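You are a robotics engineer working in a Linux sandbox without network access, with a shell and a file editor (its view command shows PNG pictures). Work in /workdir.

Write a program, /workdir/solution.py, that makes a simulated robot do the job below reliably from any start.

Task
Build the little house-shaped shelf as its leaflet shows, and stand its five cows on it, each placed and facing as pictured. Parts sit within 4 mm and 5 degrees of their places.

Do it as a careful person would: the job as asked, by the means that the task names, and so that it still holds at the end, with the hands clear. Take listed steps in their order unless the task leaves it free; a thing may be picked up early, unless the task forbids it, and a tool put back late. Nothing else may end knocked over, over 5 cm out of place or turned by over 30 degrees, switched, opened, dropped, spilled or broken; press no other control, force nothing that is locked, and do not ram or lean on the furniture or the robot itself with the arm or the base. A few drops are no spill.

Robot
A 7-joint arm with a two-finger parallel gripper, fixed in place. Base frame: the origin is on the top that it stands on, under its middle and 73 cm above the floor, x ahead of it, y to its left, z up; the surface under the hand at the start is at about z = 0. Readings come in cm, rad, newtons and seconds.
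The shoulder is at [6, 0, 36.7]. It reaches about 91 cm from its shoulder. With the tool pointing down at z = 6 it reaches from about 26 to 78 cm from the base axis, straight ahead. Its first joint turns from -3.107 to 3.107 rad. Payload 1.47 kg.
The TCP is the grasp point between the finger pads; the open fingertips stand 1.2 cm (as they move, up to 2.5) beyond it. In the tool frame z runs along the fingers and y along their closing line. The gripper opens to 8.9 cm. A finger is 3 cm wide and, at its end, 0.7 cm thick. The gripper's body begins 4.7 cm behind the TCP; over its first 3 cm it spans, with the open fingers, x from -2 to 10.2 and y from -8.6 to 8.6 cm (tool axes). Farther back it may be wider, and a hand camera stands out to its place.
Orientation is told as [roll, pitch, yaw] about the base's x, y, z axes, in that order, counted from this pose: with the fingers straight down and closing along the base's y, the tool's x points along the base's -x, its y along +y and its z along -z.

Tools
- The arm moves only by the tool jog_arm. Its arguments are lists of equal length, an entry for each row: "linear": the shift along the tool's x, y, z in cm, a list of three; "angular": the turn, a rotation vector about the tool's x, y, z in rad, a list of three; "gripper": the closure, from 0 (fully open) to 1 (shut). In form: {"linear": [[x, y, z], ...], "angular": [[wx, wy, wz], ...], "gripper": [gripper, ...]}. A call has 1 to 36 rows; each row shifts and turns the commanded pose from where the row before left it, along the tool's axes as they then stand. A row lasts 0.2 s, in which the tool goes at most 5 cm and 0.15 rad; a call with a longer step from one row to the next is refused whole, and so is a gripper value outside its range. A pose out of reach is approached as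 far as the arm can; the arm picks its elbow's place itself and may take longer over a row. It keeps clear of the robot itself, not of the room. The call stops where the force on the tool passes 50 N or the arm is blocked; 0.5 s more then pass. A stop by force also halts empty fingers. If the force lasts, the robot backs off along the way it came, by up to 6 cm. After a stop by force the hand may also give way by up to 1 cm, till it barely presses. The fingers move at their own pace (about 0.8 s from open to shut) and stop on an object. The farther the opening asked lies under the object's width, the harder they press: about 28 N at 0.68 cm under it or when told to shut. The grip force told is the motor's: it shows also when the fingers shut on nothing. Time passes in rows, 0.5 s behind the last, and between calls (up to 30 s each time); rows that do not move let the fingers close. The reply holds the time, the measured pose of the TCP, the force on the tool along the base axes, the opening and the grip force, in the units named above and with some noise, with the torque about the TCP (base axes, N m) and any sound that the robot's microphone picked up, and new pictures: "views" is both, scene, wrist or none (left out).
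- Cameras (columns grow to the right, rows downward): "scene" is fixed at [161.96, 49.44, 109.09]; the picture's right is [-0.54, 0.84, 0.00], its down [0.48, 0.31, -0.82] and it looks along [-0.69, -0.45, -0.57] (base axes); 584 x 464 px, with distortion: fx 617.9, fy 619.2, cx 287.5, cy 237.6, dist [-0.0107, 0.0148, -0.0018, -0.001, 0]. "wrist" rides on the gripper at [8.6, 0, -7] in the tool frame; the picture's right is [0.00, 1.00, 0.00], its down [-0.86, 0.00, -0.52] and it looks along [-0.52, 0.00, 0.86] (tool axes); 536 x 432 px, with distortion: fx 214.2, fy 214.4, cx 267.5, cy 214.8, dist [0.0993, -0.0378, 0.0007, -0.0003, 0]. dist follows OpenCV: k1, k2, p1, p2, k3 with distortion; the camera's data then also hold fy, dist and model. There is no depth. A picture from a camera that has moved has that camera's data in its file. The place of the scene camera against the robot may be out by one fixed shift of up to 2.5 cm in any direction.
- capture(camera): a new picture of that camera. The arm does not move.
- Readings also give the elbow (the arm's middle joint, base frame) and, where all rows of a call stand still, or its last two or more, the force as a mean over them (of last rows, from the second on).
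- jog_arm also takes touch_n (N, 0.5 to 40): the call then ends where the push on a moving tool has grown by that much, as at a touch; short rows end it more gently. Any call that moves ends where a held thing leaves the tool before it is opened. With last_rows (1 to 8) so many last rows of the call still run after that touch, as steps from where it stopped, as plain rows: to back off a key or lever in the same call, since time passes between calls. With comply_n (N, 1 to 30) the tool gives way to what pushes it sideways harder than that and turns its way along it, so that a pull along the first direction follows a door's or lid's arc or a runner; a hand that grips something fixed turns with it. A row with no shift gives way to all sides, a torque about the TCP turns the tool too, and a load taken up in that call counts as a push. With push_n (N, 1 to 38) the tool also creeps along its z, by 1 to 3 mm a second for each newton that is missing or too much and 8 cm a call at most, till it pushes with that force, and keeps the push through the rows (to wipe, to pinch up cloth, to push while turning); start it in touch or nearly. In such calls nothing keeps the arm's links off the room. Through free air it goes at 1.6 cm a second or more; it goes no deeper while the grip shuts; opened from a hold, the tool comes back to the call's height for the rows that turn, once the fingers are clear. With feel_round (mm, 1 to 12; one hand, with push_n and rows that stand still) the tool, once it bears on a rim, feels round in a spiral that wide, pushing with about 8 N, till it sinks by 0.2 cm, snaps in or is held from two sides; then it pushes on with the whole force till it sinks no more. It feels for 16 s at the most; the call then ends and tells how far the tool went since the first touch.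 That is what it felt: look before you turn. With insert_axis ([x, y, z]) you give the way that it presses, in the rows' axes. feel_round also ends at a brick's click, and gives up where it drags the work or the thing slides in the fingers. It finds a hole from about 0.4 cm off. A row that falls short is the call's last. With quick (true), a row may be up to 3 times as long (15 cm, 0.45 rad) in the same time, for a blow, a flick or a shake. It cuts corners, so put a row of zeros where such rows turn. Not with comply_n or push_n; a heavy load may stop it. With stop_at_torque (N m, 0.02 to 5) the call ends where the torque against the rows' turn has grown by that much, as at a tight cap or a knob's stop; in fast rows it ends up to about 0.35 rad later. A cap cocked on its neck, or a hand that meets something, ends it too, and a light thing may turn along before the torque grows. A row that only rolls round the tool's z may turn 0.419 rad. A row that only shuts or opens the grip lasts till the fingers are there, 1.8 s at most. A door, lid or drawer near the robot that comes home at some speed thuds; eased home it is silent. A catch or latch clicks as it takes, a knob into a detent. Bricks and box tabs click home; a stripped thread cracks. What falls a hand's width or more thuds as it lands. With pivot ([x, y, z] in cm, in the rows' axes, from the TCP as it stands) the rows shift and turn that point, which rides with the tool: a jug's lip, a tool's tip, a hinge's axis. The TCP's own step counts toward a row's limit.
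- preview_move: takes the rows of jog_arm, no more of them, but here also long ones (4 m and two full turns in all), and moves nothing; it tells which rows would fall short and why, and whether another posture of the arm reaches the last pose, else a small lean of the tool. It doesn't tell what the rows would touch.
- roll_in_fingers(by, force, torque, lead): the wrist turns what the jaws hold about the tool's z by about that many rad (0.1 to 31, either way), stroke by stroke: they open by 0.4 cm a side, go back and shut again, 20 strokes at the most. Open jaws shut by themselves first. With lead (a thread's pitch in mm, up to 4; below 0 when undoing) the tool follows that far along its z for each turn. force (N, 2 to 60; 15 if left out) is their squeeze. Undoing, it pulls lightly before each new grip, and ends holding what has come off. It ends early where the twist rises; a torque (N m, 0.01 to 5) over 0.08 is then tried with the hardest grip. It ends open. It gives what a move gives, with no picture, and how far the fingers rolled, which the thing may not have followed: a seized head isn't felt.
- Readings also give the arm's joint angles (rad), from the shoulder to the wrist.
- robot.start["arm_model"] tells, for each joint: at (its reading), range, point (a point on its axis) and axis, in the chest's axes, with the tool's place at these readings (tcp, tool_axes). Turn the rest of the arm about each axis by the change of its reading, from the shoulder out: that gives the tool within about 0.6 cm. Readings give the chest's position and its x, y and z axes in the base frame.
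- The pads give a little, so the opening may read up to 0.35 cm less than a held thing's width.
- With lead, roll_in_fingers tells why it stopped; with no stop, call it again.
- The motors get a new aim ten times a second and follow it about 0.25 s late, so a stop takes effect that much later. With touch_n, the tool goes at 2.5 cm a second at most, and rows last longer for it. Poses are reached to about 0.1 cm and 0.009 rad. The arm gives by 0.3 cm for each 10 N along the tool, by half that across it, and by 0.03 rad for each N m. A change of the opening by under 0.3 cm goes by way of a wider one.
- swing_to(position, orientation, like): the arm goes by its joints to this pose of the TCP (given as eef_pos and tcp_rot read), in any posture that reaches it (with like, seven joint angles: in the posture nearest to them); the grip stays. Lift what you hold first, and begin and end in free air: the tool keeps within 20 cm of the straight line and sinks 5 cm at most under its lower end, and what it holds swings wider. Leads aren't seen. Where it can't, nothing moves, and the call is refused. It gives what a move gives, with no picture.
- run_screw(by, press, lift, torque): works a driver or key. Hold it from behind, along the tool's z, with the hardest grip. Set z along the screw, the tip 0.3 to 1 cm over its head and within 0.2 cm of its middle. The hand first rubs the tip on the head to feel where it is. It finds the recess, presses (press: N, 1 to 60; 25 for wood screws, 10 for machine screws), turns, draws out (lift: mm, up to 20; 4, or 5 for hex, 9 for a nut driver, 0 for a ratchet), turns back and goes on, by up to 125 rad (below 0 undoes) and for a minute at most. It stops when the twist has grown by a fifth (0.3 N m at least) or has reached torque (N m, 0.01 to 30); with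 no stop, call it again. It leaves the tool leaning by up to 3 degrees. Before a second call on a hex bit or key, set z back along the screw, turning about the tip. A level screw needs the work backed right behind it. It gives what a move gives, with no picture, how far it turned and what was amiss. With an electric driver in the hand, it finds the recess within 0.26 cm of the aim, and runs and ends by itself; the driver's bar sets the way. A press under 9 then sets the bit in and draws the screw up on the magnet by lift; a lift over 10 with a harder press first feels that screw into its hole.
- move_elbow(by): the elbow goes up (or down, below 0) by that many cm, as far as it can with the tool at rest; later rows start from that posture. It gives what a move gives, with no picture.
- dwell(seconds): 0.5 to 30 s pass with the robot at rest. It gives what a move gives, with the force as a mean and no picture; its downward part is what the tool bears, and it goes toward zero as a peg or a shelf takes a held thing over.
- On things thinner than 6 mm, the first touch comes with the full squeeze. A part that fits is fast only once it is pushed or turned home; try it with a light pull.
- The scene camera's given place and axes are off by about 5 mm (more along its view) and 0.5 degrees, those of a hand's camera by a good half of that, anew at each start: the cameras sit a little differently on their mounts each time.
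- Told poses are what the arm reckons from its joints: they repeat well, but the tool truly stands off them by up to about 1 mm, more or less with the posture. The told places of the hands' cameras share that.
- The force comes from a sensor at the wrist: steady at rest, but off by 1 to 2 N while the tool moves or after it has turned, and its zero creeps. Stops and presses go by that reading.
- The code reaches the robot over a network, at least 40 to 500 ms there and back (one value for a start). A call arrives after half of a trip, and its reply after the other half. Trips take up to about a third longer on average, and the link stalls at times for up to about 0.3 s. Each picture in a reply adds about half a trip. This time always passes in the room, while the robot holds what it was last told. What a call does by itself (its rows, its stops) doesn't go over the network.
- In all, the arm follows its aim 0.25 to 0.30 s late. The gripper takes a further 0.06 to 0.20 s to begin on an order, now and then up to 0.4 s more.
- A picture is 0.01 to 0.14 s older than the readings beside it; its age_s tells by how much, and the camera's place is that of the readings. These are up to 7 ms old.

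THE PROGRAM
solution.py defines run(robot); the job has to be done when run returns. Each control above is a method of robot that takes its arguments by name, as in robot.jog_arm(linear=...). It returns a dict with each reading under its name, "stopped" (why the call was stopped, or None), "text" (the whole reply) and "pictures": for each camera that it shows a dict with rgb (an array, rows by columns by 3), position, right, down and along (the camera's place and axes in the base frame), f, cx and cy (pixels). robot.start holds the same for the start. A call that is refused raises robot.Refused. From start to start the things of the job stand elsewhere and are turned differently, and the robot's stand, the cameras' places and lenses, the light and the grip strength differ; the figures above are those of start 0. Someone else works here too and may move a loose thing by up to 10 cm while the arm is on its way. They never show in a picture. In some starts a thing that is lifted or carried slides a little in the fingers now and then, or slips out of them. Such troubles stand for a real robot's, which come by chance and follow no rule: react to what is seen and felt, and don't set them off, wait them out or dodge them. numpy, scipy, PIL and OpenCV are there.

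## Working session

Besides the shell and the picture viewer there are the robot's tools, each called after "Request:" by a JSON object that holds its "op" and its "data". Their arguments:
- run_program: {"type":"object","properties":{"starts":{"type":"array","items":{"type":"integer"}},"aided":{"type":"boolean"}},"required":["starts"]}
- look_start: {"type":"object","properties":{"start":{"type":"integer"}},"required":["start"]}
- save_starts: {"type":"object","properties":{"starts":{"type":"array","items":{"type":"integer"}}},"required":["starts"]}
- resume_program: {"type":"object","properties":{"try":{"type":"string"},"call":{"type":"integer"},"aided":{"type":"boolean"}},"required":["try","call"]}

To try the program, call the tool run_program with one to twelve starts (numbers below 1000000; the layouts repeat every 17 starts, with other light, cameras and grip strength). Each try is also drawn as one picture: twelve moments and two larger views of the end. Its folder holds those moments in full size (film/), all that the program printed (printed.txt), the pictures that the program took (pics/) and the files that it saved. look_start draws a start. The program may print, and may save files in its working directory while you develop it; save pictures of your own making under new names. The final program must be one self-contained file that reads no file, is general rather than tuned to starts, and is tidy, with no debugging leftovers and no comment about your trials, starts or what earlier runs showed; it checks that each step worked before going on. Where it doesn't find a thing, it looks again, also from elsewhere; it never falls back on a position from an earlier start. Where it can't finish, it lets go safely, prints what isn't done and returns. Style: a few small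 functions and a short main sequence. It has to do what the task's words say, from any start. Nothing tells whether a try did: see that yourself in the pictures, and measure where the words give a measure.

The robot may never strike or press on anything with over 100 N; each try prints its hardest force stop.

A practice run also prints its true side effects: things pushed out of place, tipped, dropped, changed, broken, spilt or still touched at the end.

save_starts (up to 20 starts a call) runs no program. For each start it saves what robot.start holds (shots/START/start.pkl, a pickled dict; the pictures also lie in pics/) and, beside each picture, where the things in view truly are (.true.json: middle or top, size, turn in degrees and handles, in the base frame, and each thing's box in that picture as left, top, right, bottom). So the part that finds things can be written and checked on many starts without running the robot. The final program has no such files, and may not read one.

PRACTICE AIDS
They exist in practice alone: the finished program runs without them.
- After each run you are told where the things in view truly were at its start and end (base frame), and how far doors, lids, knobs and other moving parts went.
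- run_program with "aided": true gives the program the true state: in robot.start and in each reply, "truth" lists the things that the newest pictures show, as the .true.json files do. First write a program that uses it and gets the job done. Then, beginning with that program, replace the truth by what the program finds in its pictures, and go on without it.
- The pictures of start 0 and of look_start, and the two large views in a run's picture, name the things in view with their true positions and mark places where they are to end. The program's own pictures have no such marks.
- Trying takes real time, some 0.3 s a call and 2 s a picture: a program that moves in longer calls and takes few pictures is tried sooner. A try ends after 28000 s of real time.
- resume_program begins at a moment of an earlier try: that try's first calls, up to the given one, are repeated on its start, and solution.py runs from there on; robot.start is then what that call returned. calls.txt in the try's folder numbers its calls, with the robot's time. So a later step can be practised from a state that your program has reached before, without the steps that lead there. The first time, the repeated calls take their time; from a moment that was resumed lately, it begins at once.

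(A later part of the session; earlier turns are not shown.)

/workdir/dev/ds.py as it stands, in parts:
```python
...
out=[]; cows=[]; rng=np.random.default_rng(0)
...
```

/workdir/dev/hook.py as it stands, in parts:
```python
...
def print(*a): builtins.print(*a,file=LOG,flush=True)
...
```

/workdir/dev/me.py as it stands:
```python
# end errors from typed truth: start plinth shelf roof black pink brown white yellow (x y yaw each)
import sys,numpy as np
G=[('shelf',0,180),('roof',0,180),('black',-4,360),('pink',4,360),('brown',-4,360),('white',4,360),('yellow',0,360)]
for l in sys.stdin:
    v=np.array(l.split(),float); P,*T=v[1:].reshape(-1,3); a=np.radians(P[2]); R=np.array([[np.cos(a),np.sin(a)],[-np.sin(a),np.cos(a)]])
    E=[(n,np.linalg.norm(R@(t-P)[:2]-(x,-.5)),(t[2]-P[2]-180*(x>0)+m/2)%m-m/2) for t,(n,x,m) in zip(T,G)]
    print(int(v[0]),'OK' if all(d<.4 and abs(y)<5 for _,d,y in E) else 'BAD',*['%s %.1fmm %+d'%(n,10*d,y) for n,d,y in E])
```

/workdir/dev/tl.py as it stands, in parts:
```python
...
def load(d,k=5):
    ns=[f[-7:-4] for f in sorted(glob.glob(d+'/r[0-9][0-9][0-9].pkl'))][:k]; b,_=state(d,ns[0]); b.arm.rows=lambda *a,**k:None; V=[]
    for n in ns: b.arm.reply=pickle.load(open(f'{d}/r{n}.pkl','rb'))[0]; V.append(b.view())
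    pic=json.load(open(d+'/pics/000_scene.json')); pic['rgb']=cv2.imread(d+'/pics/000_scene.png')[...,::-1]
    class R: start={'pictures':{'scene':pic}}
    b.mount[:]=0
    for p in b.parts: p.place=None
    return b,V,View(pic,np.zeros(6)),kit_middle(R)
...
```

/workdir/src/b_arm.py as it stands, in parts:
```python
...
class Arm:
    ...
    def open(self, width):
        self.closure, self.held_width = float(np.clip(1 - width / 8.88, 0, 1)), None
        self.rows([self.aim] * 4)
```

Request:
{"op": "run_program", "data": {"starts": [169,170,171,172,173,174,175,176,177,178,179,180]}}

```text
start 169: the program ran to its end; ended at 1367 s after 665 calls; force stops 0; side effects: none; picture: runs/033_start169/film.png
truly, at the start (base frame, cm): green plinth middle [45.5, -25.5, 1.1], turned -180.0 degrees; grooved side board middle [76.4, -14.2, 1.7], turned 112.0 degrees; grooved side board middle [68.0, -17.6, 1.7], turned 112.0 degrees; pointed back slat middle [23.0, -18.2, 1.3], turned -171.0 degrees; pointed back slat middle [16.4, -19.3, 1.3], turned -171.0 degrees; pointed back slat middle [9.8, -20.4, 1.3], turned -171.0 degrees; sliding shelf board middle [50.3, -9.1, 0.5], turned -85.0 degrees; slotted top board middle [75.9, -33.5, 0.5], turned 173.0 degrees; gable roof middle [15.5, -36.2, 5.6], turned -3.0 degrees; little black cow middle [69.8, -42.6, 2.4], turned 110.0 degrees; little pink cow middle [60.1, -35.6, 2.4], turned 78.0 degrees; little brown cow middle [36.9, -40.9, 2.4], turned 136.0 degrees; little white cow middle [38.6, -34.6, 2.4], turned 8.0 degrees; little yellow cow middle [47.7, -40.7, 2.4], turned -136.0 degrees; pine batten frame middle [16.4, -19.0, 0.5], turned -171.0 degrees
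truly, at the end (base frame, cm): green plinth middle [45.5, -25.5, 1.1], turned -180.0 degrees; grooved side board middle [54.3, -25.0, 9.4], turned 180.0 degrees; grooved side board middle [36.7, -25.0, 9.4], turned 0.0 degrees; pointed back slat middle [50.7, -28.4, 9.3], turned 0.0 degrees; pointed back slat middle [40.3, -28.5, 9.3], turned 0.0 degrees; pointed back slat middle [45.5, -28.7, 9.3], turned 0.0 degrees; sliding shelf board middle [45.5, -25.0, 9.1], turned 0.0 degrees; slotted top board middle [45.5, -25.0, 16.5], turned 180.0 degrees; gable roof middle [45.5, -25.1, 22.6], turned -180.0 degrees; little black cow middle [49.4, -24.8, 4.6], turned 179.0 degrees; little pink cow middle [41.6, -25.0, 4.6], turned -1.0 degrees; little brown cow middle [49.6, -25.0, 12.0], turned 179.0 degrees; little white cow middle [41.6, -25.1, 12.0], turned 0.0 degrees; little yellow cow middle [45.7, -25.1, 19.4], turned 180.0 degrees; pine batten frame middle [72.1, -15.7, 0.5], turned -158.0 degrees
Setback: the black cow is not where it was
Setback: the slat is not where it was

start 170: the program ran to its end; ended at 1417 s after 695 calls; force stops 0; side effects: none; picture: runs/033_start170/film.png
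truly, at the start (base frame, cm): green plinth middle [35.0, -32.1, 1.1], turned -176.0 degrees; grooved side board middle [65.0, -19.9, 1.7], turned 108.0 degrees; grooved side board middle [56.4, -22.6, 1.7], turned 108.0 degrees; pointed back slat middle [16.3, -21.3, 1.3], turned -157.0 degrees; pointed back slat middle [10.1, -23.9, 1.3], turned -157.0 degrees; pointed back slat middle [3.9, -26.5, 1.3], turned -157.0 degrees; sliding shelf board middle [41.1, -13.5, 0.5], turned 135.0 degrees; slotted top board middle [65.2, -46.3, 0.5], turned 46.0 degrees; gable roof middle [7.1, -43.2, 5.6], turned -170.0 degrees; little black cow middle [51.0, -39.6, 2.4], turned -162.0 degrees; little pink cow middle [50.0, -46.3, 2.4], turned 62.0 degrees; little brown cow middle [28.4, -41.9, 2.4], turned 98.0 degrees; little white cow middle [27.0, -16.3, 2.4], turned -102.0 degrees; little yellow cow middle [38.5, -41.6, 2.4], turned 15.0 degrees; pine batten frame middle [60.7, -21.1, 0.5], turned -162.0 degrees
truly, at the end (base frame, cm): green plinth middle [35.0, -32.2, 1.1], turned -176.0 degrees; grooved side board middle [43.7, -31.2, 9.4], turned -176.0 degrees; grooved side board middle [26.2, -32.3, 9.4], turned 4.0 degrees; pointed back slat middle [35.2, -35.1, 9.3], turned 4.0 degrees; pointed back slat middle [40.4, -34.8, 9.3], turned 4.0 degrees; pointed back slat middle [30.0, -35.5, 9.3], turned 4.0 degrees; sliding shelf board middle [35.0, -31.8, 9.1], turned -177.0 degrees; slotted top board middle [35.0, -31.7, 16.5], turned 4.0 degrees; gable roof middle [35.0, -31.7, 22.6], turned -176.0 degrees; little black cow middle [38.9, -31.5, 4.6], turned -178.0 degrees; little pink cow middle [31.1, -31.9, 4.6], turned 2.0 degrees; little brown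 cow middle [38.9, -31.5, 12.0], turned -175.0 degrees; little white cow middle [31.0, -32.0, 12.0], turned 2.0 degrees; little yellow cow middle [35.0, -31.8, 19.4], turned -176.0 degrees; pine batten frame middle [60.7, -21.1, 0.5], turned -162.0 degrees; pine batten frame middle [10.0, -23.6, 0.5], turned -157.0 degrees
Setback: the shelf board is not where it was
Setback: the roof is not where it was

start 171: the program ran to its end; ended at 1381 s after 629 calls; force stops 0; side effects: none; picture: runs/033_start171/film.png
truly, at the start (base frame, cm): green plinth middle [35.3, -31.3, 1.1], turned 178.0 degrees; grooved side board middle [62.3, -15.1, 1.7], turned 101.0 degrees; grooved side board middle [53.5, -16.8, 1.7], turned 101.0 degrees; pointed back slat middle [13.4, -26.2, 1.3], turned 159.0 degrees; pointed back slat middle [7.1, -23.8, 1.3], turned 159.0 degrees; pointed back slat middle [0.9, -21.4, 1.3], turned 159.0 degrees; sliding shelf board middle [33.7, -10.2, 0.5], turned 146.0 degrees; slotted top board middle [67.3, -35.3, 0.5], turned 163.0 degrees; gable roof middle [8.7, -45.4, 5.6], turned -179.0 degrees; little black cow middle [51.5, -39.7, 2.4], turned 62.0 degrees; little pink cow middle [60.2, -46.6, 2.4], turned -165.0 degrees; little brown cow middle [40.1, -22.3, 2.4], turned 7.0 degrees; little white cow middle [35.7, -44.8, 2.4], turned 109.0 degrees; little yellow cow middle [44.3, -43.6, 2.4], turned 170.0 degrees; cow shelf leaflet middle [35.1, -60.3, 13.3], turned -179.0 degrees; starred arch middle [-16.0, -31.0, 3.2], turned -90.0 degrees
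truly, at the end (base frame, cm): green plinth middle [35.4, -31.3, 1.1], turned 178.0 degrees; grooved side board middle [44.3, -31.1, 9.4], turned 178.0 degrees; grooved side board middle [26.7, -30.6, 9.4], turned -1.0 degrees; pointed back slat middle [40.5, -34.4, 9.3], turned -2.0 degrees; pointed back slat middle [35.4, -34.3, 9.3], turned -2.0 degrees; pointed back slat middle [30.2, -34.1, 9.3], turned -2.0 degrees; sliding shelf board middle [35.5, -30.9, 9.1], turned 178.0 degrees; slotted top board middle [35.4, -30.9, 16.5], turned 178.0 degrees; gable roof middle [35.5, -30.9, 22.6], turned -2.0 degrees; little black cow middle [39.6, -30.8, 4.6], turned 179.0 degrees; little pink cow middle [31.6, -30.7, 4.6], turned -1.0 degrees; little brown cow middle [39.6, -31.0, 12.0], turned 178.0 degrees; little white cow middle [31.5, -30.8, 12.0], turned -1.0 degrees; little yellow cow middle [35.5, -30.8, 19.4], turned 179.0 degrees; pine batten frame middle [57.9, -15.8, 0.5], turned -169.0 degrees
Setback: the brown cow is not where it was
Setback: the part slipped out of the fingers

start 172: the program ran to its end; ended at 1285 s after 628 calls; force stops 0; side effects: none; picture: runs/033_start172/film.png
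truly, at the start (base frame, cm): green plinth middle [40.3, -26.5, 1.1], turned -171.0 degrees; grooved side board middle [70.5, -13.6, 1.7], turned 90.0 degrees; grooved side board middle [61.5, -13.7, 1.7], turned 90.0 degrees; pointed back slat middle [20.8, -24.7, 1.3], turned 169.0 degrees; pointed back slat middle [14.2, -23.4, 1.3], turned 169.0 degrees; pointed back slat middle [7.6, -22.2, 1.3], turned 169.0 degrees; sliding shelf board middle [35.5, -3.8, 0.5], turned -149.0 degrees; slotted top board middle [73.0, -38.7, 0.5], turned 133.0 degrees; gable roof middle [11.6, -39.0, 5.6], turned 179.0 degrees; little black cow middle [35.0, -38.2, 2.4], turned 90.0 degrees; little pink cow middle [60.6, -27.8, 2.4], turned 86.0 degrees; little brown cow middle [27.9, -38.9, 2.4], turned 90.0 degrees; little white cow middle [39.7, -39.3, 2.4], turned -91.0 degrees; little yellow cow middle [48.8, -37.2, 2.4], turned 82.0 degrees; pine batten frame middle [66.0, -13.5, 0.5], turned -180.0 degrees; pine batten frame middle [14.2, -23.1, 0.5], turned 169.0 degrees
truly, at the end (base frame, cm): green plinth middle [40.3, -26.6, 1.1], turned -171.0 degrees; grooved side board middle [48.9, -24.7, 9.4], turned -171.0 degrees; grooved side board middle [31.5, -27.5, 9.4], turned 9.0 degrees; pointed back slat middle [45.9, -28.7, 9.3], turned 9.0 degrees; pointed back slat middle [40.8, -29.5, 9.3], turned 9.0 degrees; pointed back slat middle [35.6, -30.3, 9.3], turned 9.0 degrees; sliding shelf board middle [40.3, -26.2, 9.1], turned 9.0 degrees; slotted top board middle [40.2, -26.2, 16.5], turned -171.0 degrees; gable roof middle [40.2, -26.1, 22.6], turned 9.0 degrees; little black cow middle [44.2, -25.5, 4.6], turned -171.0 degrees; little pink cow middle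 [36.3, -26.7, 4.6], turned 10.0 degrees; little brown cow middle [44.2, -25.5, 12.0], turned -170.0 degrees; little white cow middle [36.4, -26.7, 12.0], turned 9.0 degrees; little yellow cow middle [40.2, -26.2, 19.4], turned -171.0 degrees; pine batten frame middle [66.0, -13.5, 0.5], turned -180.0 degrees; pine batten frame middle [14.3, -23.1, 0.5], turned 169.0 degrees
Setback: the top board is not where it was

start 173: the program ran to its end; ended at 1709 s after 832 calls; force stops 0; side effects: none; picture: runs/033_start173/film.png
truly, at the start (base frame, cm): green plinth middle [44.6, -27.3, 1.1], turned -177.0 degrees; grooved side board middle [77.6, -17.1, 1.7], turned 103.0 degrees; grooved side board middle [68.8, -19.2, 1.7], turned 103.0 degrees; pointed back slat middle [25.3, -17.7, 1.3], turned -178.0 degrees; pointed back slat middle [18.6, -18.0, 1.3], turned -178.0 degrees; pointed back slat middle [11.9, -18.2, 1.3], turned -178.0 degrees; sliding shelf board middle [55.8, -6.7, 0.5], turned 88.0 degrees; slotted top board middle [74.9, -36.4, 0.5], turned -180.0 degrees; gable roof middle [20.7, -37.4, 5.6], turned -179.0 degrees; little black cow middle [38.1, -3.8, 2.4], turned -32.0 degrees; little pink cow middle [70.6, -45.5, 2.4], turned -150.0 degrees; little brown cow middle [36.5, -17.6, 2.4], turned -145.0 degrees; little white cow middle [37.3, -38.7, 2.4], turned 110.0 degrees; little yellow cow middle [46.3, -39.2, 2.4], turned 1.0 degrees; starred arch middle [-6.0, -26.0, 3.2], turned -90.0 degrees; pine batten frame middle [18.6, -17.7, 0.5], turned -178.0 degrees
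truly, at the end (base frame, cm): green plinth middle [44.6, -27.4, 1.1], turned -177.0 degrees; grooved side board middle [35.8, -27.4, 9.4], turned 3.0 degrees; grooved side board middle [53.4, -26.4, 9.4], turned -177.0 degrees; pointed back slat middle [39.6, -30.6, 9.3], turned 3.0 degrees; pointed back slat middle [49.9, -30.0, 9.3], turned 4.0 degrees; pointed back slat middle [44.8, -30.3, 9.3], turned 3.0 degrees; sliding shelf board middle [44.6, -26.9, 9.1], turned 3.0 degrees; slotted top board middle [44.6, -26.9, 16.5], turned -177.0 degrees; gable roof middle [44.6, -26.9, 22.6], turned 3.0 degrees; little black cow middle [48.5, -26.7, 4.6], turned -178.0 degrees; little pink cow middle [40.4, -27.0, 4.6], turned 4.0 degrees; little brown cow middle [48.7, -26.7, 12.0], turned -175.0 degrees; little white cow middle [40.6, -27.0, 12.0], turned 7.0 degrees; little yellow cow middle [44.7, -26.7, 19.4], turned -177.0 degrees; pine batten frame middle [18.4, -17.6, 0.5], turned -178.0 degrees
Setback: the part slipped out of the fingers
Setback: the part slipped out of the fingers
Setback: the part slipped out of the fingers

start 174: the program ran to its end; ended at 1603 s after 737 calls; force stops 0; side effects: none; picture: runs/033_start174/film.png
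truly, at the start (base frame, cm): green plinth middle [49.0, -25.3, 1.1], turned -178.0 degrees; grooved side board middle [81.9, -17.7, 1.7], turned 84.0 degrees; grooved side board middle [73.0, -16.8, 1.7], turned 84.0 degrees; pointed back slat middle [31.1, -24.4, 1.3], turned 174.0 degrees; pointed back slat middle [24.4, -23.7, 1.3], turned 174.0 degrees; pointed back slat middle [17.7, -23.1, 1.3], turned 174.0 degrees; sliding shelf board middle [42.1, -5.7, 0.5], turned 31.0 degrees; slotted top board middle [78.0, -34.3, 0.5], turned 177.0 degrees; gable roof middle [18.9, -48.6, 5.6], turned 90.0 degrees; little black cow middle [45.7, -34.8, 2.4], turned 91.0 degrees; little pink cow middle [64.1, -36.5, 2.4], turned 94.0 degrees; little brown cow middle [59.1, -13.2, 2.4], turned -13.0 degrees; little white cow middle [55.2, -37.6, 2.4], turned 91.0 degrees; little yellow cow middle [39.1, -37.4, 2.4], turned -174.0 degrees
truly, at the end (base frame, cm): green plinth middle [49.0, -26.6, 1.1], turned -179.0 degrees; grooved side board middle [40.3, -26.2, 9.4], turned 1.0 degrees; grooved side board middle [57.9, -26.0, 9.4], turned -179.0 degrees; pointed back slat middle [43.9, -29.6, 9.3], turned 1.0 degrees; pointed back slat middle [54.3, -29.5, 9.3], turned 1.0 degrees; pointed back slat middle [49.1, -29.5, 9.3], turned 0.0 degrees; sliding shelf board middle [49.0, -26.1, 9.1], turned -180.0 degrees; slotted top board middle [49.1, -26.1, 16.5], turned -179.0 degrees; gable roof middle [49.1, -26.1, 22.6], turned 1.0 degrees; little black cow middle [53.0, -25.9, 4.6], turned 178.0 degrees; little pink cow middle [44.9, -25.9, 4.6], turned 0.0 degrees; little brown cow middle [53.0, -26.0, 12.0], turned -179.0 degrees; little white cow middle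 [45.0, -25.9, 12.0], turned 1.0 degrees; little yellow cow middle [49.2, -26.1, 19.4], turned -180.0 degrees; pine batten frame middle [77.4, -17.0, 0.5], turned 174.0 degrees; pine batten frame middle [24.6, -23.4, 0.5], turned 174.0 degrees
Setback: the shelf board is not where it was
Setback: the part slipped out of the fingers

start 175: the program ran to its end; ended at 2050 s after 905 calls; force stops 0; side effects: none; picture: runs/033_start175/film.png
truly, at the start (base frame, cm): green plinth middle [40.8, -29.1, 1.1], turned -175.0 degrees; grooved side board middle [71.2, -25.9, 1.7], turned 107.0 degrees; grooved side board middle [62.6, -28.5, 1.7], turned 107.0 degrees; pointed back slat middle [18.9, -21.7, 1.3], turned -169.0 degrees; pointed back slat middle [12.3, -22.9, 1.3], turned -169.0 degrees; pointed back slat middle [5.7, -24.1, 1.3], turned -169.0 degrees; sliding shelf board middle [39.0, -12.4, 0.5], turned -40.0 degrees; slotted top board middle [62.1, -46.2, 0.5], turned 175.0 degrees; gable roof middle [8.4, -42.4, 5.6], turned 179.0 degrees; little black cow middle [35.8, -46.2, 2.4], turned -92.0 degrees; little pink cow middle [44.5, -42.2, 2.4], turned 16.0 degrees; little brown cow middle [27.6, -41.4, 2.4], turned 108.0 degrees; little white cow middle [34.9, -39.3, 2.4], turned -5.0 degrees; little yellow cow middle [53.5, -13.7, 2.4], turned -62.0 degrees; pine batten frame middle [12.3, -22.6, 0.5], turned -169.0 degrees; starred arch middle [-11.0, -31.0, 3.2], turned -90.0 degrees
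truly, at the end (base frame, cm): green plinth middle [40.9, -29.1, 1.1], turned -175.0 degrees; grooved side board middle [32.1, -29.3, 9.4], turned 5.0 degrees; grooved side board middle [49.6, -27.9, 9.4], turned -175.0 degrees; pointed back slat middle [46.3, -31.6, 9.3], turned 5.0 degrees; pointed back slat middle [36.0, -32.7, 9.3], turned 5.0 degrees; pointed back slat middle [41.2, -32.3, 9.3], turned 5.0 degrees; sliding shelf board middle [40.9, -28.6, 9.1], turned -175.0 degrees; slotted top board middle [62.1, -46.2, 0.5], turned 175.0 degrees; gable roof middle [8.4, -42.4, 5.6], turned 179.0 degrees; little black cow middle [44.9, -28.3, 4.6], turned -177.0 degrees; little pink cow middle [36.9, -29.0, 4.6], turned 6.0 degrees; little brown cow middle [44.7, -28.4, 12.0], turned -175.0 degrees; little white cow middle [11.8, -32.1, 1.2], turned -137.0 degrees; little yellow cow middle [53.5, -13.7, 2.4], turned -62.0 degrees
Setback: the part slipped out of the fingers
Setback: the white cow is not where it was
Setback: the white cow is not where it was
Setback: there is no place to look from
Setback: there is no place to look from
Setback: there is no place to look from
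Setback: there is no place to look from
Setback: there is no place to look from
Setback: there is no place to look from
Setback: there is no place to look from
Setback: there is no place to look from
Setback: there is no place to look from
Setback: the white cow is not where it was
Setback: the white cow is not where it was
Setback: the white cow is not where it was
Setback: the white cow is not where it was
Not done: the white cow is not in its place.
Not done: the top board is not in its place.
Not done: the yellow cow is not in its place.
Not done: the roof is not in its place.

start 176: the program ran to its end; ended at 1332 s after 635 calls; force stops 0; side effects: none; picture: runs/033_start176/film.png
truly, at the start (base frame, cm): green plinth middle [34.9, -27.7, 1.1], turned 176.0 degrees; grooved side board middle [64.2, -22.9, 1.7], turned 82.0 degrees; grooved side board middle [55.3, -21.7, 1.7], turned 82.0 degrees; pointed back slat middle [17.4, -22.0, 1.3], turned 177.0 degrees; pointed back slat middle [10.7, -21.6, 1.3], turned 177.0 degrees; pointed back slat middle [4.0, -21.2, 1.3], turned 177.0 degrees; sliding shelf board middle [32.3, -11.4, 0.5], turned 151.0 degrees; slotted top board middle [65.0, -40.9, 0.5], turned 180.0 degrees; gable roof middle [8.5, -42.5, 5.6], turned -180.0 degrees; little black cow middle [63.8, -55.3, 2.4], turned -4.0 degrees; little pink cow middle [46.2, -37.8, 2.4], turned 99.0 degrees; little brown cow middle [2.4, -49.4, 2.4], turned -151.0 degrees; little white cow middle [31.4, -41.4, 2.4], turned 6.0 degrees; little yellow cow middle [45.7, -44.9, 2.4], turned 147.0 degrees; cow shelf leaflet middle [34.0, -61.1, 13.3], turned -178.0 degrees; pine batten frame middle [10.7, -21.3, 0.5],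 turned 177.0 degrees
truly, at the end (base frame, cm): green plinth middle [34.9, -27.7, 1.1], turned 176.0 degrees; grooved side board middle [26.2, -26.6, 9.4], turned -4.0 degrees; grooved side board middle [43.7, -27.8, 9.4], turned 176.0 degrees; pointed back slat middle [39.9, -31.0, 9.3], turned -4.0 degrees; pointed back slat middle [34.7, -30.7, 9.3], turned -4.0 degrees; pointed back slat middle [29.5, -30.3, 9.3], turned -4.0 degrees; sliding shelf board middle [34.9, -27.3, 9.1], turned -4.0 degrees; slotted top board middle [35.0, -27.3, 16.5], turned 176.0 degrees; gable roof middle [35.0, -27.2, 22.6], turned -4.0 degrees; little black cow middle [39.0, -27.5, 4.6], turned 174.0 degrees; little pink cow middle [31.0, -27.0, 4.6], turned -5.0 degrees; little brown cow middle [38.9, -27.6, 12.0], turned 176.0 degrees; little white cow middle [31.1, -27.1, 12.0], turned -4.0 degrees; little yellow cow middle [34.9, -27.3, 19.4], turned 176.0 degrees; pine batten frame middle [59.8, -22.1, 0.5], turned 172.0 degrees; pine batten frame middle [10.2, -21.2, 0.5], turned 177.0 degrees
Setback: the white cow is not where it was

start 177: the program ran to its end; ended at 1518 s after 707 calls; force stops 0; side effects: none; picture: runs/033_start177/film.png
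truly, at the start (base frame, cm): green plinth middle [28.6, -30.9, 1.1], turned -94.0 degrees; grooved side board middle [26.6, -4.1, 1.7], turned 174.0 degrees; grooved side board middle [25.7, -13.1, 1.7], turned 174.0 degrees; pointed back slat middle [28.4, -49.5, 1.3], turned -106.0 degrees; pointed back slat middle [26.5, -56.0, 1.3], turned -106.0 degrees; pointed back slat middle [24.6, -62.4, 1.3], turned -106.0 degrees; sliding shelf board middle [12.7, -32.0, 0.5], turned 74.0 degrees; slotted top board middle [42.3, -6.0, 0.5], turned -94.0 degrees; gable roof middle [42.6, -60.5, 5.6], turned -89.0 degrees; little black cow middle [40.4, -32.4, 2.4], turned 36.0 degrees; little pink cow middle [40.1, -20.7, 2.4], turned 8.0 degrees; little brown cow middle [54.3, -55.2, 2.4], turned 57.0 degrees; little white cow middle [50.7, 0.5, 2.4], turned -62.0 degrees; little yellow cow middle [21.8, 8.4, 2.4], turned -170.0 degrees; pine batten frame middle [26.2, -55.9, 0.5], turned -106.0 degrees
truly, at the end (base frame, cm): green plinth middle [28.7, -31.1, 1.1], turned -95.0 degrees; grooved side board middle [27.5, -39.8, 9.4], turned 86.0 degrees; grooved side board middle [28.8, -22.3, 9.4], turned -94.0 degrees; pointed back slat middle [32.0, -26.2, 9.3], turned 85.0 degrees; pointed back slat middle [31.2, -36.5, 9.3], turned 85.0 degrees; pointed back slat middle [31.6, -31.3, 9.3], turned 85.0 degrees; sliding shelf board middle [28.2, -31.1, 9.1], turned -95.0 degrees; slotted top board middle [28.2, -31.0, 16.5], turned 86.0 degrees; gable roof middle [28.2, -31.0, 22.6], turned -94.0 degrees; little black cow middle [28.5, -27.0, 4.6], turned -95.0 degrees; little pink cow middle [27.8, -35.0, 4.6], turned 85.0 degrees; little brown cow middle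 [28.5, -27.0, 12.0], turned -95.0 degrees; little white cow middle [27.6, -35.1, 12.0], turned 88.0 degrees; little yellow cow middle [28.2, -30.9, 19.4], turned -94.0 degrees; pine batten frame middle [26.0, -56.6, 0.5], turned -106.0 degrees; pine batten frame middle [26.0, -8.6, 0.5], turned -96.0 degrees
Setback: the part slipped out of the fingers

start 178: the program ran to its end; ended at 1330 s after 624 calls; force stops 0; side effects: none; picture: runs/033_start178/film.png
truly, at the start (base frame, cm): green plinth middle [37.1, -28.5, 1.1], turned 173.0 degrees; grooved side board middle [67.2, -28.2, 1.7], turned 104.0 degrees; grooved side board middle [58.4, -30.4, 1.7], turned 104.0 degrees; pointed back slat middle [17.7, -26.8, 1.3], turned -180.0 degrees; pointed back slat middle [11.0, -26.8, 1.3], turned -180.0 degrees; pointed back slat middle [4.3, -26.8, 1.3], turned -180.0 degrees; sliding shelf board middle [41.3, -14.0, 0.5], turned 155.0 degrees; slotted top board middle [64.6, -45.0, 0.5], turned 1.0 degrees; gable roof middle [5.8, -40.7, 5.6], turned 179.0 degrees; little black cow middle [27.7, -43.6, 2.4], turned 107.0 degrees; little pink cow middle [49.7, -41.8, 2.4], turned 104.0 degrees; little brown cow middle [8.1, -48.9, 2.4], turned 133.0 degrees; little white cow middle [20.1, -14.6, 2.4], turned -3.0 degrees; little yellow cow middle [37.1, -44.8, 2.4], turned 101.0 degrees; pine batten frame middle [11.0, -26.5, 0.5], turned -180.0 degrees
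truly, at the end (base frame, cm): green plinth middle [37.1, -28.5, 1.1], turned 173.0 degrees; grooved side board middle [28.4, -26.9, 9.4], turned -7.0 degrees; grooved side board middle [45.8, -29.0, 9.4], turned 173.0 degrees; pointed back slat middle [41.8, -32.0, 9.3], turned -7.0 degrees; pointed back slat middle [31.5, -31.0, 9.3], turned -7.0 degrees; pointed back slat middle [36.7, -31.4, 9.3], turned -7.0 degrees; sliding shelf board middle [37.1, -28.0, 9.1], turned 173.0 degrees; slotted top board middle [37.1, -28.0, 16.5], turned 173.0 degrees; gable roof middle [37.2, -28.0, 22.6], turned -7.0 degrees; little black cow middle [41.1, -28.4, 4.6], turned 174.0 degrees; little pink cow middle [33.1, -27.3, 4.6], turned -7.0 degrees; little brown cow middle [41.1, -28.5, 12.0], turned 173.0 degrees; little white cow middle [33.2, -27.4, 12.0], turned -6.0 degrees; little yellow cow middle [37.2, -27.9, 19.4], turned 173.0 degrees; pine batten frame middle [10.8, -26.5, 0.5], turned -180.0 degrees

start 179: the program ran to its end; ended at 1612 s after 758 calls; force stops 0; side effects: none; picture: runs/033_start179/film.png
truly, at the start (base frame, cm): green plinth middle [31.1, -39.4, 1.1], turned -91.0 degrees; grooved side board middle [26.1, -7.8, 1.7], turned 180.0 degrees; grooved side board middle [26.1, -16.8, 1.7], turned 180.0 degrees; pointed back slat middle [19.9, -58.9, 1.3], turned -108.0 degrees; pointed back slat middle [17.8, -65.3, 1.3], turned -108.0 degrees; pointed back slat middle [15.7, -71.6, 1.3], turned -108.0 degrees; sliding shelf board middle [19.9, -41.5, 0.5], turned -92.0 degrees; slotted top board middle [46.6, -9.1, 0.5], turned 89.0 degrees; gable roof middle [42.9, -72.6, 5.6], turned 105.0 degrees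; little black cow middle [39.8, -46.9, 2.4], turned -105.0 degrees; little pink cow middle [36.0, -24.0, 2.4], turned -162.0 degrees; little brown cow middle [38.5, -56.2, 2.4], turned -14.0 degrees; little white cow middle [44.9, -38.4, 2.4], turned 75.0 degrees; little yellow cow middle [11.4, -31.4, 2.4], turned -124.0 degrees
truly, at the end (base frame, cm): green plinth middle [31.1, -39.4, 1.1], turned -91.0 degrees; grooved side board middle [30.5, -48.2, 9.4], turned 89.0 degrees; grooved side board middle [30.7, -30.6, 9.4], turned -91.0 degrees; pointed back slat middle [34.1, -34.3, 9.3], turned 89.0 degrees; pointed back slat middle [34.0, -44.7, 9.3], turned 89.0 degrees; pointed back slat middle [34.0, -39.5, 9.3], turned 89.0 degrees; sliding shelf board middle [30.6, -39.5, 9.1], turned 90.0 degrees; slotted top board middle [30.6, -39.4, 16.5], turned -90.0 degrees; gable roof middle [30.6, -39.5, 22.6], turned -91.0 degrees; little black cow middle [30.7, -35.3, 4.6], turned -88.0 degrees; little pink cow middle [30.5, -43.4, 4.6], turned 88.0 degrees; little brown cow middle [30.7, -35.5, 12.0], turned -91.0 degrees; little white cow middle [30.7, -43.4, 12.0], turned 90.0 degrees; little yellow cow middle [30.6, -39.5, 19.4], turned -91.0 degrees; pine batten frame middle [17.4, -65.7, 0.5], turned -108.0 degrees
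Setback: the part slipped out of the fingers
Setback: the black cow is not where it was
Setback: the black cow is not where it was

start 180: the program ran to its end; ended at 1721 s after 771 calls; force stops 0; side effects: none; picture: runs/033_start180/film.png
truly, at the start (base frame, cm): green plinth middle [39.0, -24.0, 1.1], turned 177.0 degrees; grooved side board middle [69.8, -17.1, 1.7], turned 101.0 degrees; grooved side board middle [61.0, -18.9, 1.7], turned 101.0 degrees; pointed back slat middle [22.8, -21.8, 1.3], turned -180.0 degrees; pointed back slat middle [16.1, -21.8, 1.3], turned -180.0 degrees; pointed back slat middle [9.4, -21.8, 1.3], turned -180.0 degrees; sliding shelf board middle [38.9, -4.2, 0.5], turned -81.0 degrees; slotted top board middle [72.8, -35.1, 0.5], turned -171.0 degrees; gable roof middle [5.6, -38.4, 5.6], turned 1.0 degrees; little black cow middle [29.1, -10.5, 2.4], turned -163.0 degrees; little pink cow middle [67.8, -49.4, 2.4], turned 120.0 degrees; little brown cow middle [25.5, -39.9, 2.4], turned -72.0 degrees; little white cow middle [35.4, -37.5, 2.4], turned 175.0 degrees; little yellow cow middle [55.4, -38.0, 2.4], turned 109.0 degrees; pine batten frame middle [65.3, -17.8, 0.5], turned -169.0 degrees
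truly, at the end (base frame, cm): green plinth middle [39.0, -24.0, 1.1], turned 177.0 degrees; grooved side board middle [30.2, -23.1, 9.4], turned -3.0 degrees; grooved side board middle [47.8, -24.0, 9.4], turned 177.0 degrees; pointed back slat middle [44.0, -27.3, 9.3], turned -3.0 degrees; pointed back slat middle [33.6, -26.8, 9.3], turned -3.0 degrees; pointed back slat middle [38.9, -27.0, 9.3], turned -3.0 degrees; sliding shelf board middle [39.0, -23.6, 9.1], turned -3.0 degrees; slotted top board middle [39.0, -23.6, 16.5], turned -3.0 degrees; gable roof middle [39.0, -23.6, 22.6], turned 177.0 degrees; little black cow middle [43.2, -23.8, 4.6], turned 178.0 degrees; little pink cow middle [34.9, -23.3, 4.6], turned -2.0 degrees; little brown cow middle [42.9, -23.6, 12.0], turned 177.0 degrees; little white cow middle [34.8, -23.4, 12.0], turned -1.0 degrees; little yellow cow middle [39.1, -23.5, 19.4], turned 177.0 degrees; pine batten frame middle [16.4, -21.5, 0.5], turned -180.0 degrees
Setback: the part slipped out of the fingers
Setback: the top board does not go in
```

```bash
cd /workdir; python dev/me.py <<E | tee dev/r033.txt
169 45.5 -25.5 -180 45.5 -25.0 0 45.5 -25.1 -180 49.4 -24.8 179 41.6 -25.0 -1 49.6 -25.0 179 41.6 -25.1 0 45.7 -25.1 180
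170 35.0 -32.2 -176 35.0 -31.8 -177 35.0 -31.7 -176 38.9 -31.5 -178 31.1 -31.9 2 38.9 -31.5 -175 31.0 -32.0 2 35.0 -31.8 -176
171 35.4 -31.3 178 35.5 -30.9 178 35.5 -30.9 -2 39.6 -30.8 179 31.6 -30.7 -1 39.6 -31.0 178 31.5 -30.8 -1 35.5 -30.8 179
172 40.3 -26.6 -171 40.3 -26.2 9 40.2 -26.1 9 44.2 -25.5 -171 36.3 -26.7 10 44.2 -25.5 -170 36.4 -26.7 9 40.2 -26.2 -171
173 44.6 -27.4 -177 44.6 -26.9 3 44.6 -26.9 3 48.5 -26.7 -178 40.4 -27.0 4 48.7 -26.7 -175 40.6 -27.0 7 44.7 -26.7 -177
174 49.0 -26.6 -179 49.0 -26.1 -180 49.1 -26.1 1 53.0 -25.9 178 44.9 -25.9 0 53.0 -26.0 -179 45.0 -25.9 1 49.2 -26.1 -180
176 34.9 -27.7 176 34.9 -27.3 -4 35.0 -27.2 -4 39.0 -27.5 174 31.0 -27.0 -5 38.9 -27.6 176 31.1 -27.1 -4 34.9 -27.3 176
177 28.7 -31.1 -95 28.2 -31.1 -95 28.2 -31.0 -94 28.5 -27.0 -95 27.8 -35.0 85 28.5 -27.0 -95 27.6 -35.1 88 28.2 -30.9 -94
178 37.1 -28.5 173 37.1 -28.0 173 37.2 -28.0 -7 41.1 -28.4 174 33.1 -27.3 -7 41.1 -28.5 173 33.2 -27.4 -6 37.2 -27.9 173
179 31.1 -39.4 -91 30.6 -39.5 90 30.6 -39.5 -91 30.7 -35.3 -88 30.5 -43.4 88 30.7 -35.5 -91 30.7 -43.4 90 30.6 -39.5 -91
180 39.0 -24.0 177 39.0 -23.6 -3 39.0 -23.6 177 43.2 -23.8 178 34.9 -23.3 -2 42.9 -23.6 177 34.8 -23.4 -1 39.1 -23.5 177
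E
rm -f v/a.png; python - <<'E'
import glob,cv2,json,numpy as np
fs=sorted(glob.glob('runs/033_start175/pics/*wrist.png'),key=lambda f:int(f.split('/')[-1].split('_')[0])); print(len(fs)); T=np.array([11.8,-32.1,1.2]); out=[]
for f in fs:
    n=int(f.split('/')[-1].split('_')[0])
    if n<480: continue
    c=json.load(open(f[:-4]+'.json')); d=T-np.array(c['position'])*(100 if np.linalg.norm(c['position'])<3 else 1); z=d@c['along']; u,v=c['cx']+c['f']*(d@c['right'])/z,c['cy']+c['f']*(d@c['down'])/z
    if z>0 and 60<u<476 and 50<v<330: out.append((n,f,int(u),int(v),z))
print([(o[0],int(o[4])) for o in out])
ims=[]
for n,f,u,v,z in out[::max(1,len(out)//6)][:6]:
    im=cv2.imread(f); cv2.circle(im,(u,v),30,(0,0,255),1); cv2.putText(im,str(n),(5,20),0,.7,(0,0,255),2); ims.append(cv2.resize(im[:360],None,fx=.85,fy=.85))
cv2.imwrite('v/a.png',np.vstack([np.hstack(ims[:3]),np.hstack(ims[3:])]))
E
```

```text
169 OK shelf 0.0mm +0 roof 1.0mm +0 black 2.2mm -1 pink 1.0mm -1 brown 1.0mm -1 white 1.4mm +0 yellow 2.2mm +0
170 OK shelf 1.0mm -1 roof 0.3mm +0 black 1.0mm -2 pink 1.5mm -2 brown 1.0mm +1 white 0.3mm -2 yellow 1.0mm +0
171 OK shelf 1.3mm +0 roof 1.3mm +0 black 2.3mm +1 pink 1.8mm +1 brown 1.9mm +0 white 1.6mm +1 yellow 0.8mm +1
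172 OK shelf 1.2mm +0 roof 0.2mm +0 black 0.3mm +0 pink 0.4mm +1 brown 0.3mm +1 white 1.3mm +0 yellow 1.0mm +0
173 OK shelf 0.3mm +0 roof 0.3mm +0 black 0.7mm -1 pink 2.1mm +1 brown 1.3mm +2 white 1.1mm +4 yellow 2.4mm +0
174 OK shelf 0.1mm -1 roof 1.1mm +0 black 1.3mm -3 pink 2.9mm -1 brown 0.3mm +0 white 2.7mm +0 yellow 2.1mm -1
176 OK shelf 1.0mm +0 roof 0.7mm +0 black 0.8mm -2 pink 1.0mm -1 brown 1.2mm +0 white 2.4mm +0 yellow 1.0mm +0
177 OK shelf 0.4mm +0 roof 0.6mm +1 black 0.9mm +0 pink 0.7mm +0 brown 0.9mm +0 white 2.6mm +3 yellow 1.6mm +1
178 OK shelf 0.6mm +0 roof 0.4mm +0 black 1.0mm +1 pink 2.3mm +0 brown 0.3mm +0 white 1.2mm +1 yellow 1.1mm +0
179 OK shelf 1.1mm +1 roof 1.1mm +0 black 1.0mm +3 pink 0.3mm -1 brown 1.1mm +0 white 1.7mm +1 yellow 1.1mm +0
180 OK shelf 1.0mm +0 roof 1.0mm +0 black 2.0mm +1 pink 1.3mm +1 brown 1.6mm +0 white 2.6mm +2 yellow 0.7mm +0
237
[(484, 45), (499, 38), (526, 51), (554, 38), (588, 38), (619, 38), (652, 38), (687, 38), (720, 38), (751, 38), (786, 38), (820, 38), (851, 38), (883, 38), (914, 38), (939, 38)]
```

View /workdir/v/a.png

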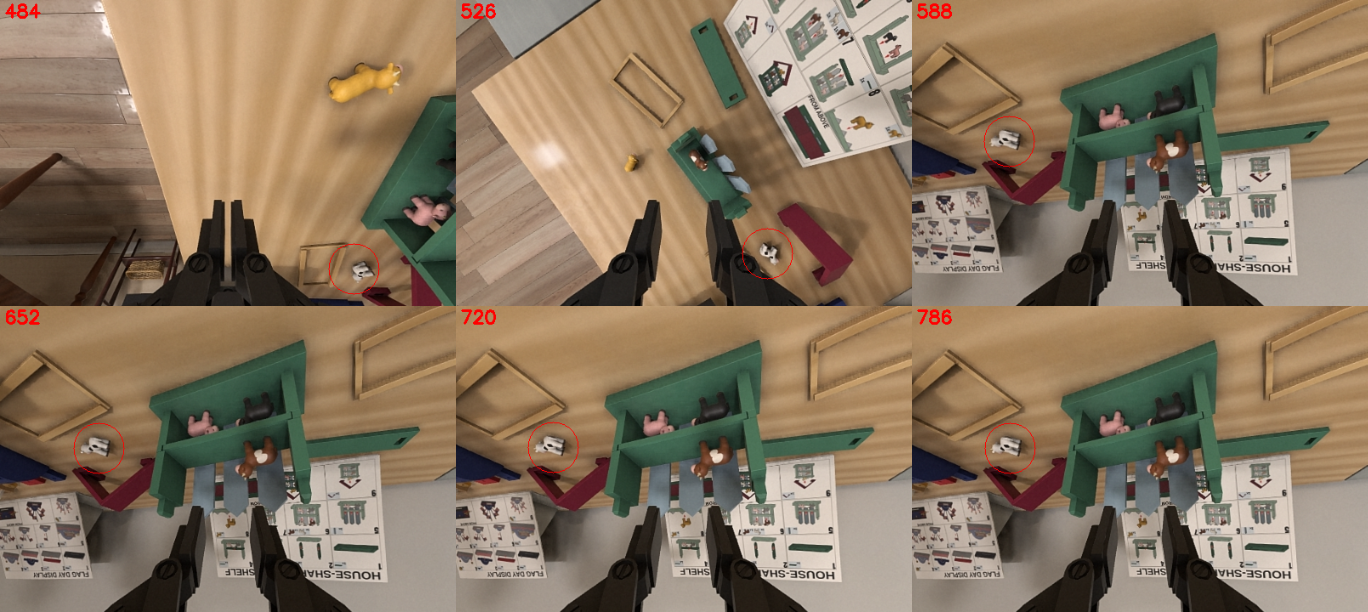

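```bash
cd /workdir; rm -f v/a.png; python - <<'E'
import glob,cv2,json,numpy as np
fs=sorted(glob.glob('runs/033_start175/pics/*wrist.png'),key=lambda f:int(f.split('/')[-1].split('_')[0])); out=[]
for f in fs:
    n=int(f.split('/')[-1].split('_')[0])
    if not 440<n<622: continue
    c=json.load(open(f[:-4]+'.json')); p=np.array(c['position']); a=np.array(c['along']); g=p-a*p[2]/a[2]
    out.append((n,f)); print(n,'(%d,%d,%d)>(%d,%d)'%(*p,*g[:2]),end=' ')
sel=[o for o in out if 500<o[0]<612]; ims=[]
for n,f in sel[::2][:12]:
    im=cv2.imread(f); cv2.putText(im,str(n),(5,30),0,1,(0,0,255),2); ims.append(cv2.resize(im[:360],None,fx=.55,fy=.55))
ims+=[ims[0]*0]*(12-len(ims))
cv2.imwrite('v/a.png',np.vstack([np.hstack(ims[i:i+4]) for i in (0,4,8)]))
E
echo; grep -n "^def search" -A6 src/c_vis.py; grep -n "^def guesses\|^def rest_guesses\|^def .*guess" src/c_vis.py
```

```text
441 (46,-8,24)>(32,-62) 443 (33,-12,28)>(50,-50) 449 (34,-39,19)>(37,-39) 463 (46,-8,24)>(31,-62) 465 (33,-12,28)>(50,-51) 471 (24,-22,24)>(39,-9) 474 (43,-19,24)>(26,-10) 477 (34,-2,24)>(32,-22) 481 (42,-11,23)>(48,6) 484 (57,0,23)>(39,0) 487 (42,10,23)>(48,-6) 493 (48,12,19)>(37,12) 499 (46,-8,24)>(31,-62) 501 (33,-12,28)>(50,-50) 506 (45,0,24)>(46,20) 509 (57,16,24)>(38,10) 512 (39,21,24)>(51,6) 517 (47,23,22)>(40,40) 520 (52,42,22)>(38,29) 523 (33,39,22)>(49,31) 526 (45,-25,51)>(41,-22) 528 (52,-2,51)>(48,-1) 530 (47,21,51)>(43,19) 532 (31,39,51)>(28,35) 537 (10,22,25)>(6,24) 541 (12,33,22)>(9,15) 545 (10,22,25)>(15,23) 549 (14,21,16)>(16,32) 554 (46,-8,24)>(31,-62) 556 (33,-12,28)>(50,-50) 560 (25,17,24)>(10,30) 563 (21,36,23)>(13,18) 565 (4,25,24)>(24,25) 569 (5,32,23)>(-12,32) 573 (-12,33,25)>(0,31) 575 (-11,28,25)>(-1,36) 578 (50,13,51)>(46,12) 580 (37,34,51)>(34,30) 582 (16,45,51)>(15,40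) 588 (46,-8,24)>(32,-62) 590 (33,-12,28)>(50,-50) 594 (25,17,24)>(10,30) 596 (21,36,24)>(13,18) 598 (4,25,24)>(24,24) 601 (-4,28,25)>(-5,27) 603 (-3,28,25)>(-4,26) 605 (-2,27,25)>(-3,26) 609 (50,13,51)>(46,12) 611 (37,34,51)>(34,30) 613 (16,45,51)>(15,40) 619 (46,-8,24)>(32,-62) 621 (33,-12,28)>(50,-50) 
227:def search(kind, sights, middle, radius, fallen=False):
228-    """Matches for a part that rests on the table within radius of a point."""
229-    return [refine(kind, guess, sights) for rest in kind.rests[:1 if kind.is_cow and not fallen else None]
230-            for guess in resting_guesses(kind, rest, sights, middle, radius)]
231-
232-
125:def refine(kind, guess, sights, play=RESTING, axes=None, spans=(6, 4, 2, 2), calibrate=False):
170:def resting_guesses(kind, rest, sights, middle, radius):
194:def free_guesses(kind, sights, middle, radius):
```

View /workdir/v/a.png

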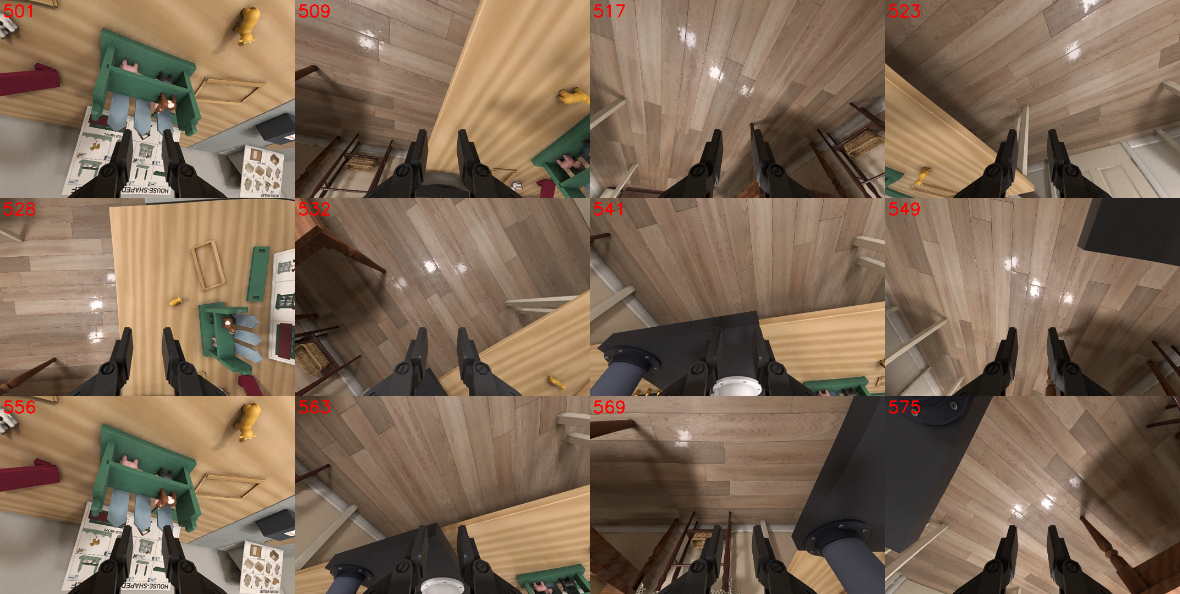

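```bash
cd /workdir; grep -n "bare" src/*.py | cut -c1-190; sed -n 170,192p src/c_vis.py; grep -n "seek(" src/*.py | cut -c1-120; grep -n "^PLAN.*white" runs/025_start124/log.txt | head -2; python -c "
import json;print(json.load(open('runs/033_start175/pics/484_wrist.json')).keys())"
```

```text
src/d_bench.py:56:        self.fixtures, self.racks, self.battens, self.bare = skin(ROBOT_PLATE + ROBOT_POLE, 0.4), [], 0, None
src/d_bench.py:94:        rim = ConvexHull(np.vstack([self.bare.data, self.leaflet.points[:, :2]])).equations
src/d_bench.py:313:def bare_table(bench, views):
src/d_bench.py:364:    bench.bare = cKDTree(bare_table(bench, views[:4]))
src/d_plan.py:48:    spots = np.array([spot for spot in bench.bare.data[::7] if 26 < norm(spot) < 74])
src/d_plan.py:55:        return bench.bare.query(points)[0].max() < 1.5 and taken.query(points, distance_upper_bound=3)[0].min() > 2.2
def resting_guesses(kind, rest, sights, middle, radius):
    """The poses on the table around a point that best explain where the part's colour is in the pictures."""
    body = apply(rest, kind.skin)
    cell = max(0.5, abs(body).max() / 22)
    size = int(radius / cell) + 30
    ground = np.moveaxis(np.mgrid[-size:size, -size:size] * cell, 0, -1) + middle[:2]
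    cells = np.array([np.dstack([ground, np.full(ground.shape[:2], z)]) for z in np.arange(0, body[:, 2].max() + cell, cell)])
    share = colour_share(kind, cells, sights)
    i, j = np.nonzero((share.max(axis=0) > 0.5) & (norm(ground - middle[:2], axis=2) < radius))
    probes = np.random.default_rng(0).uniform(-28, 28, (20000, 2))
    gap, nearest = cKDTree(body[:, :2] / cell).query(probes, distance_upper_bound=3)

    def mean_share(chosen, yaw):
        x, y, z = np.int32(np.round(apply(pose(yaw=yaw), np.c_[probes[chosen], body[nearest[chosen], 2] / cell][:100]))).T
        return share[z, i[:, None] + x, j[:, None] + y].mean(axis=1)

    yaws, spots = np.arange(0, 360, 5), ground[i, j]
    score = np.array([mean_share(gap < 0.3, yaw) * (1 - mean_share(abs(gap - 2) < 0.8, yaw)) ** 2 for yaw in yaws])
    for _ in range(max(6, radius // 5) if len(spots) else 0):
        turn, spot = np.unravel_index(score.argmax(), score.shape)
        yield pose(*spots[spot], 0, yaws[turn]) @ rest
        score[np.ix_(np.cos(np.radians(yaws - yaws[turn])) > 0.6, norm(spots - spots[spot], axis=1) < 6 * cell)] = 0

src/d_bench.py:266:    def seek(self, part, middle, views=()):
src/d_bench.py:283:                self.seek(part, part.place[:3, 3], views)
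src/d_bench.py:290:            self.seek(self.plinth, self.plinth.place[:3, 3], views)
src/d_bench.py:352:        bench.seek(plinth, middle)
src/d_bench.py:360:            bench.seek(part, plinth.place[:3, 3])
660:PLAN#509 white cow : 13 g13 park(38 -12 2)
700:PLAN#533 white cow : 13 g4 home
dict_keys(['position', 'right', 'down', 'along', 'f', 'cx', 'cy', 'fy', 'dist', 'model', 'age_s'])
```

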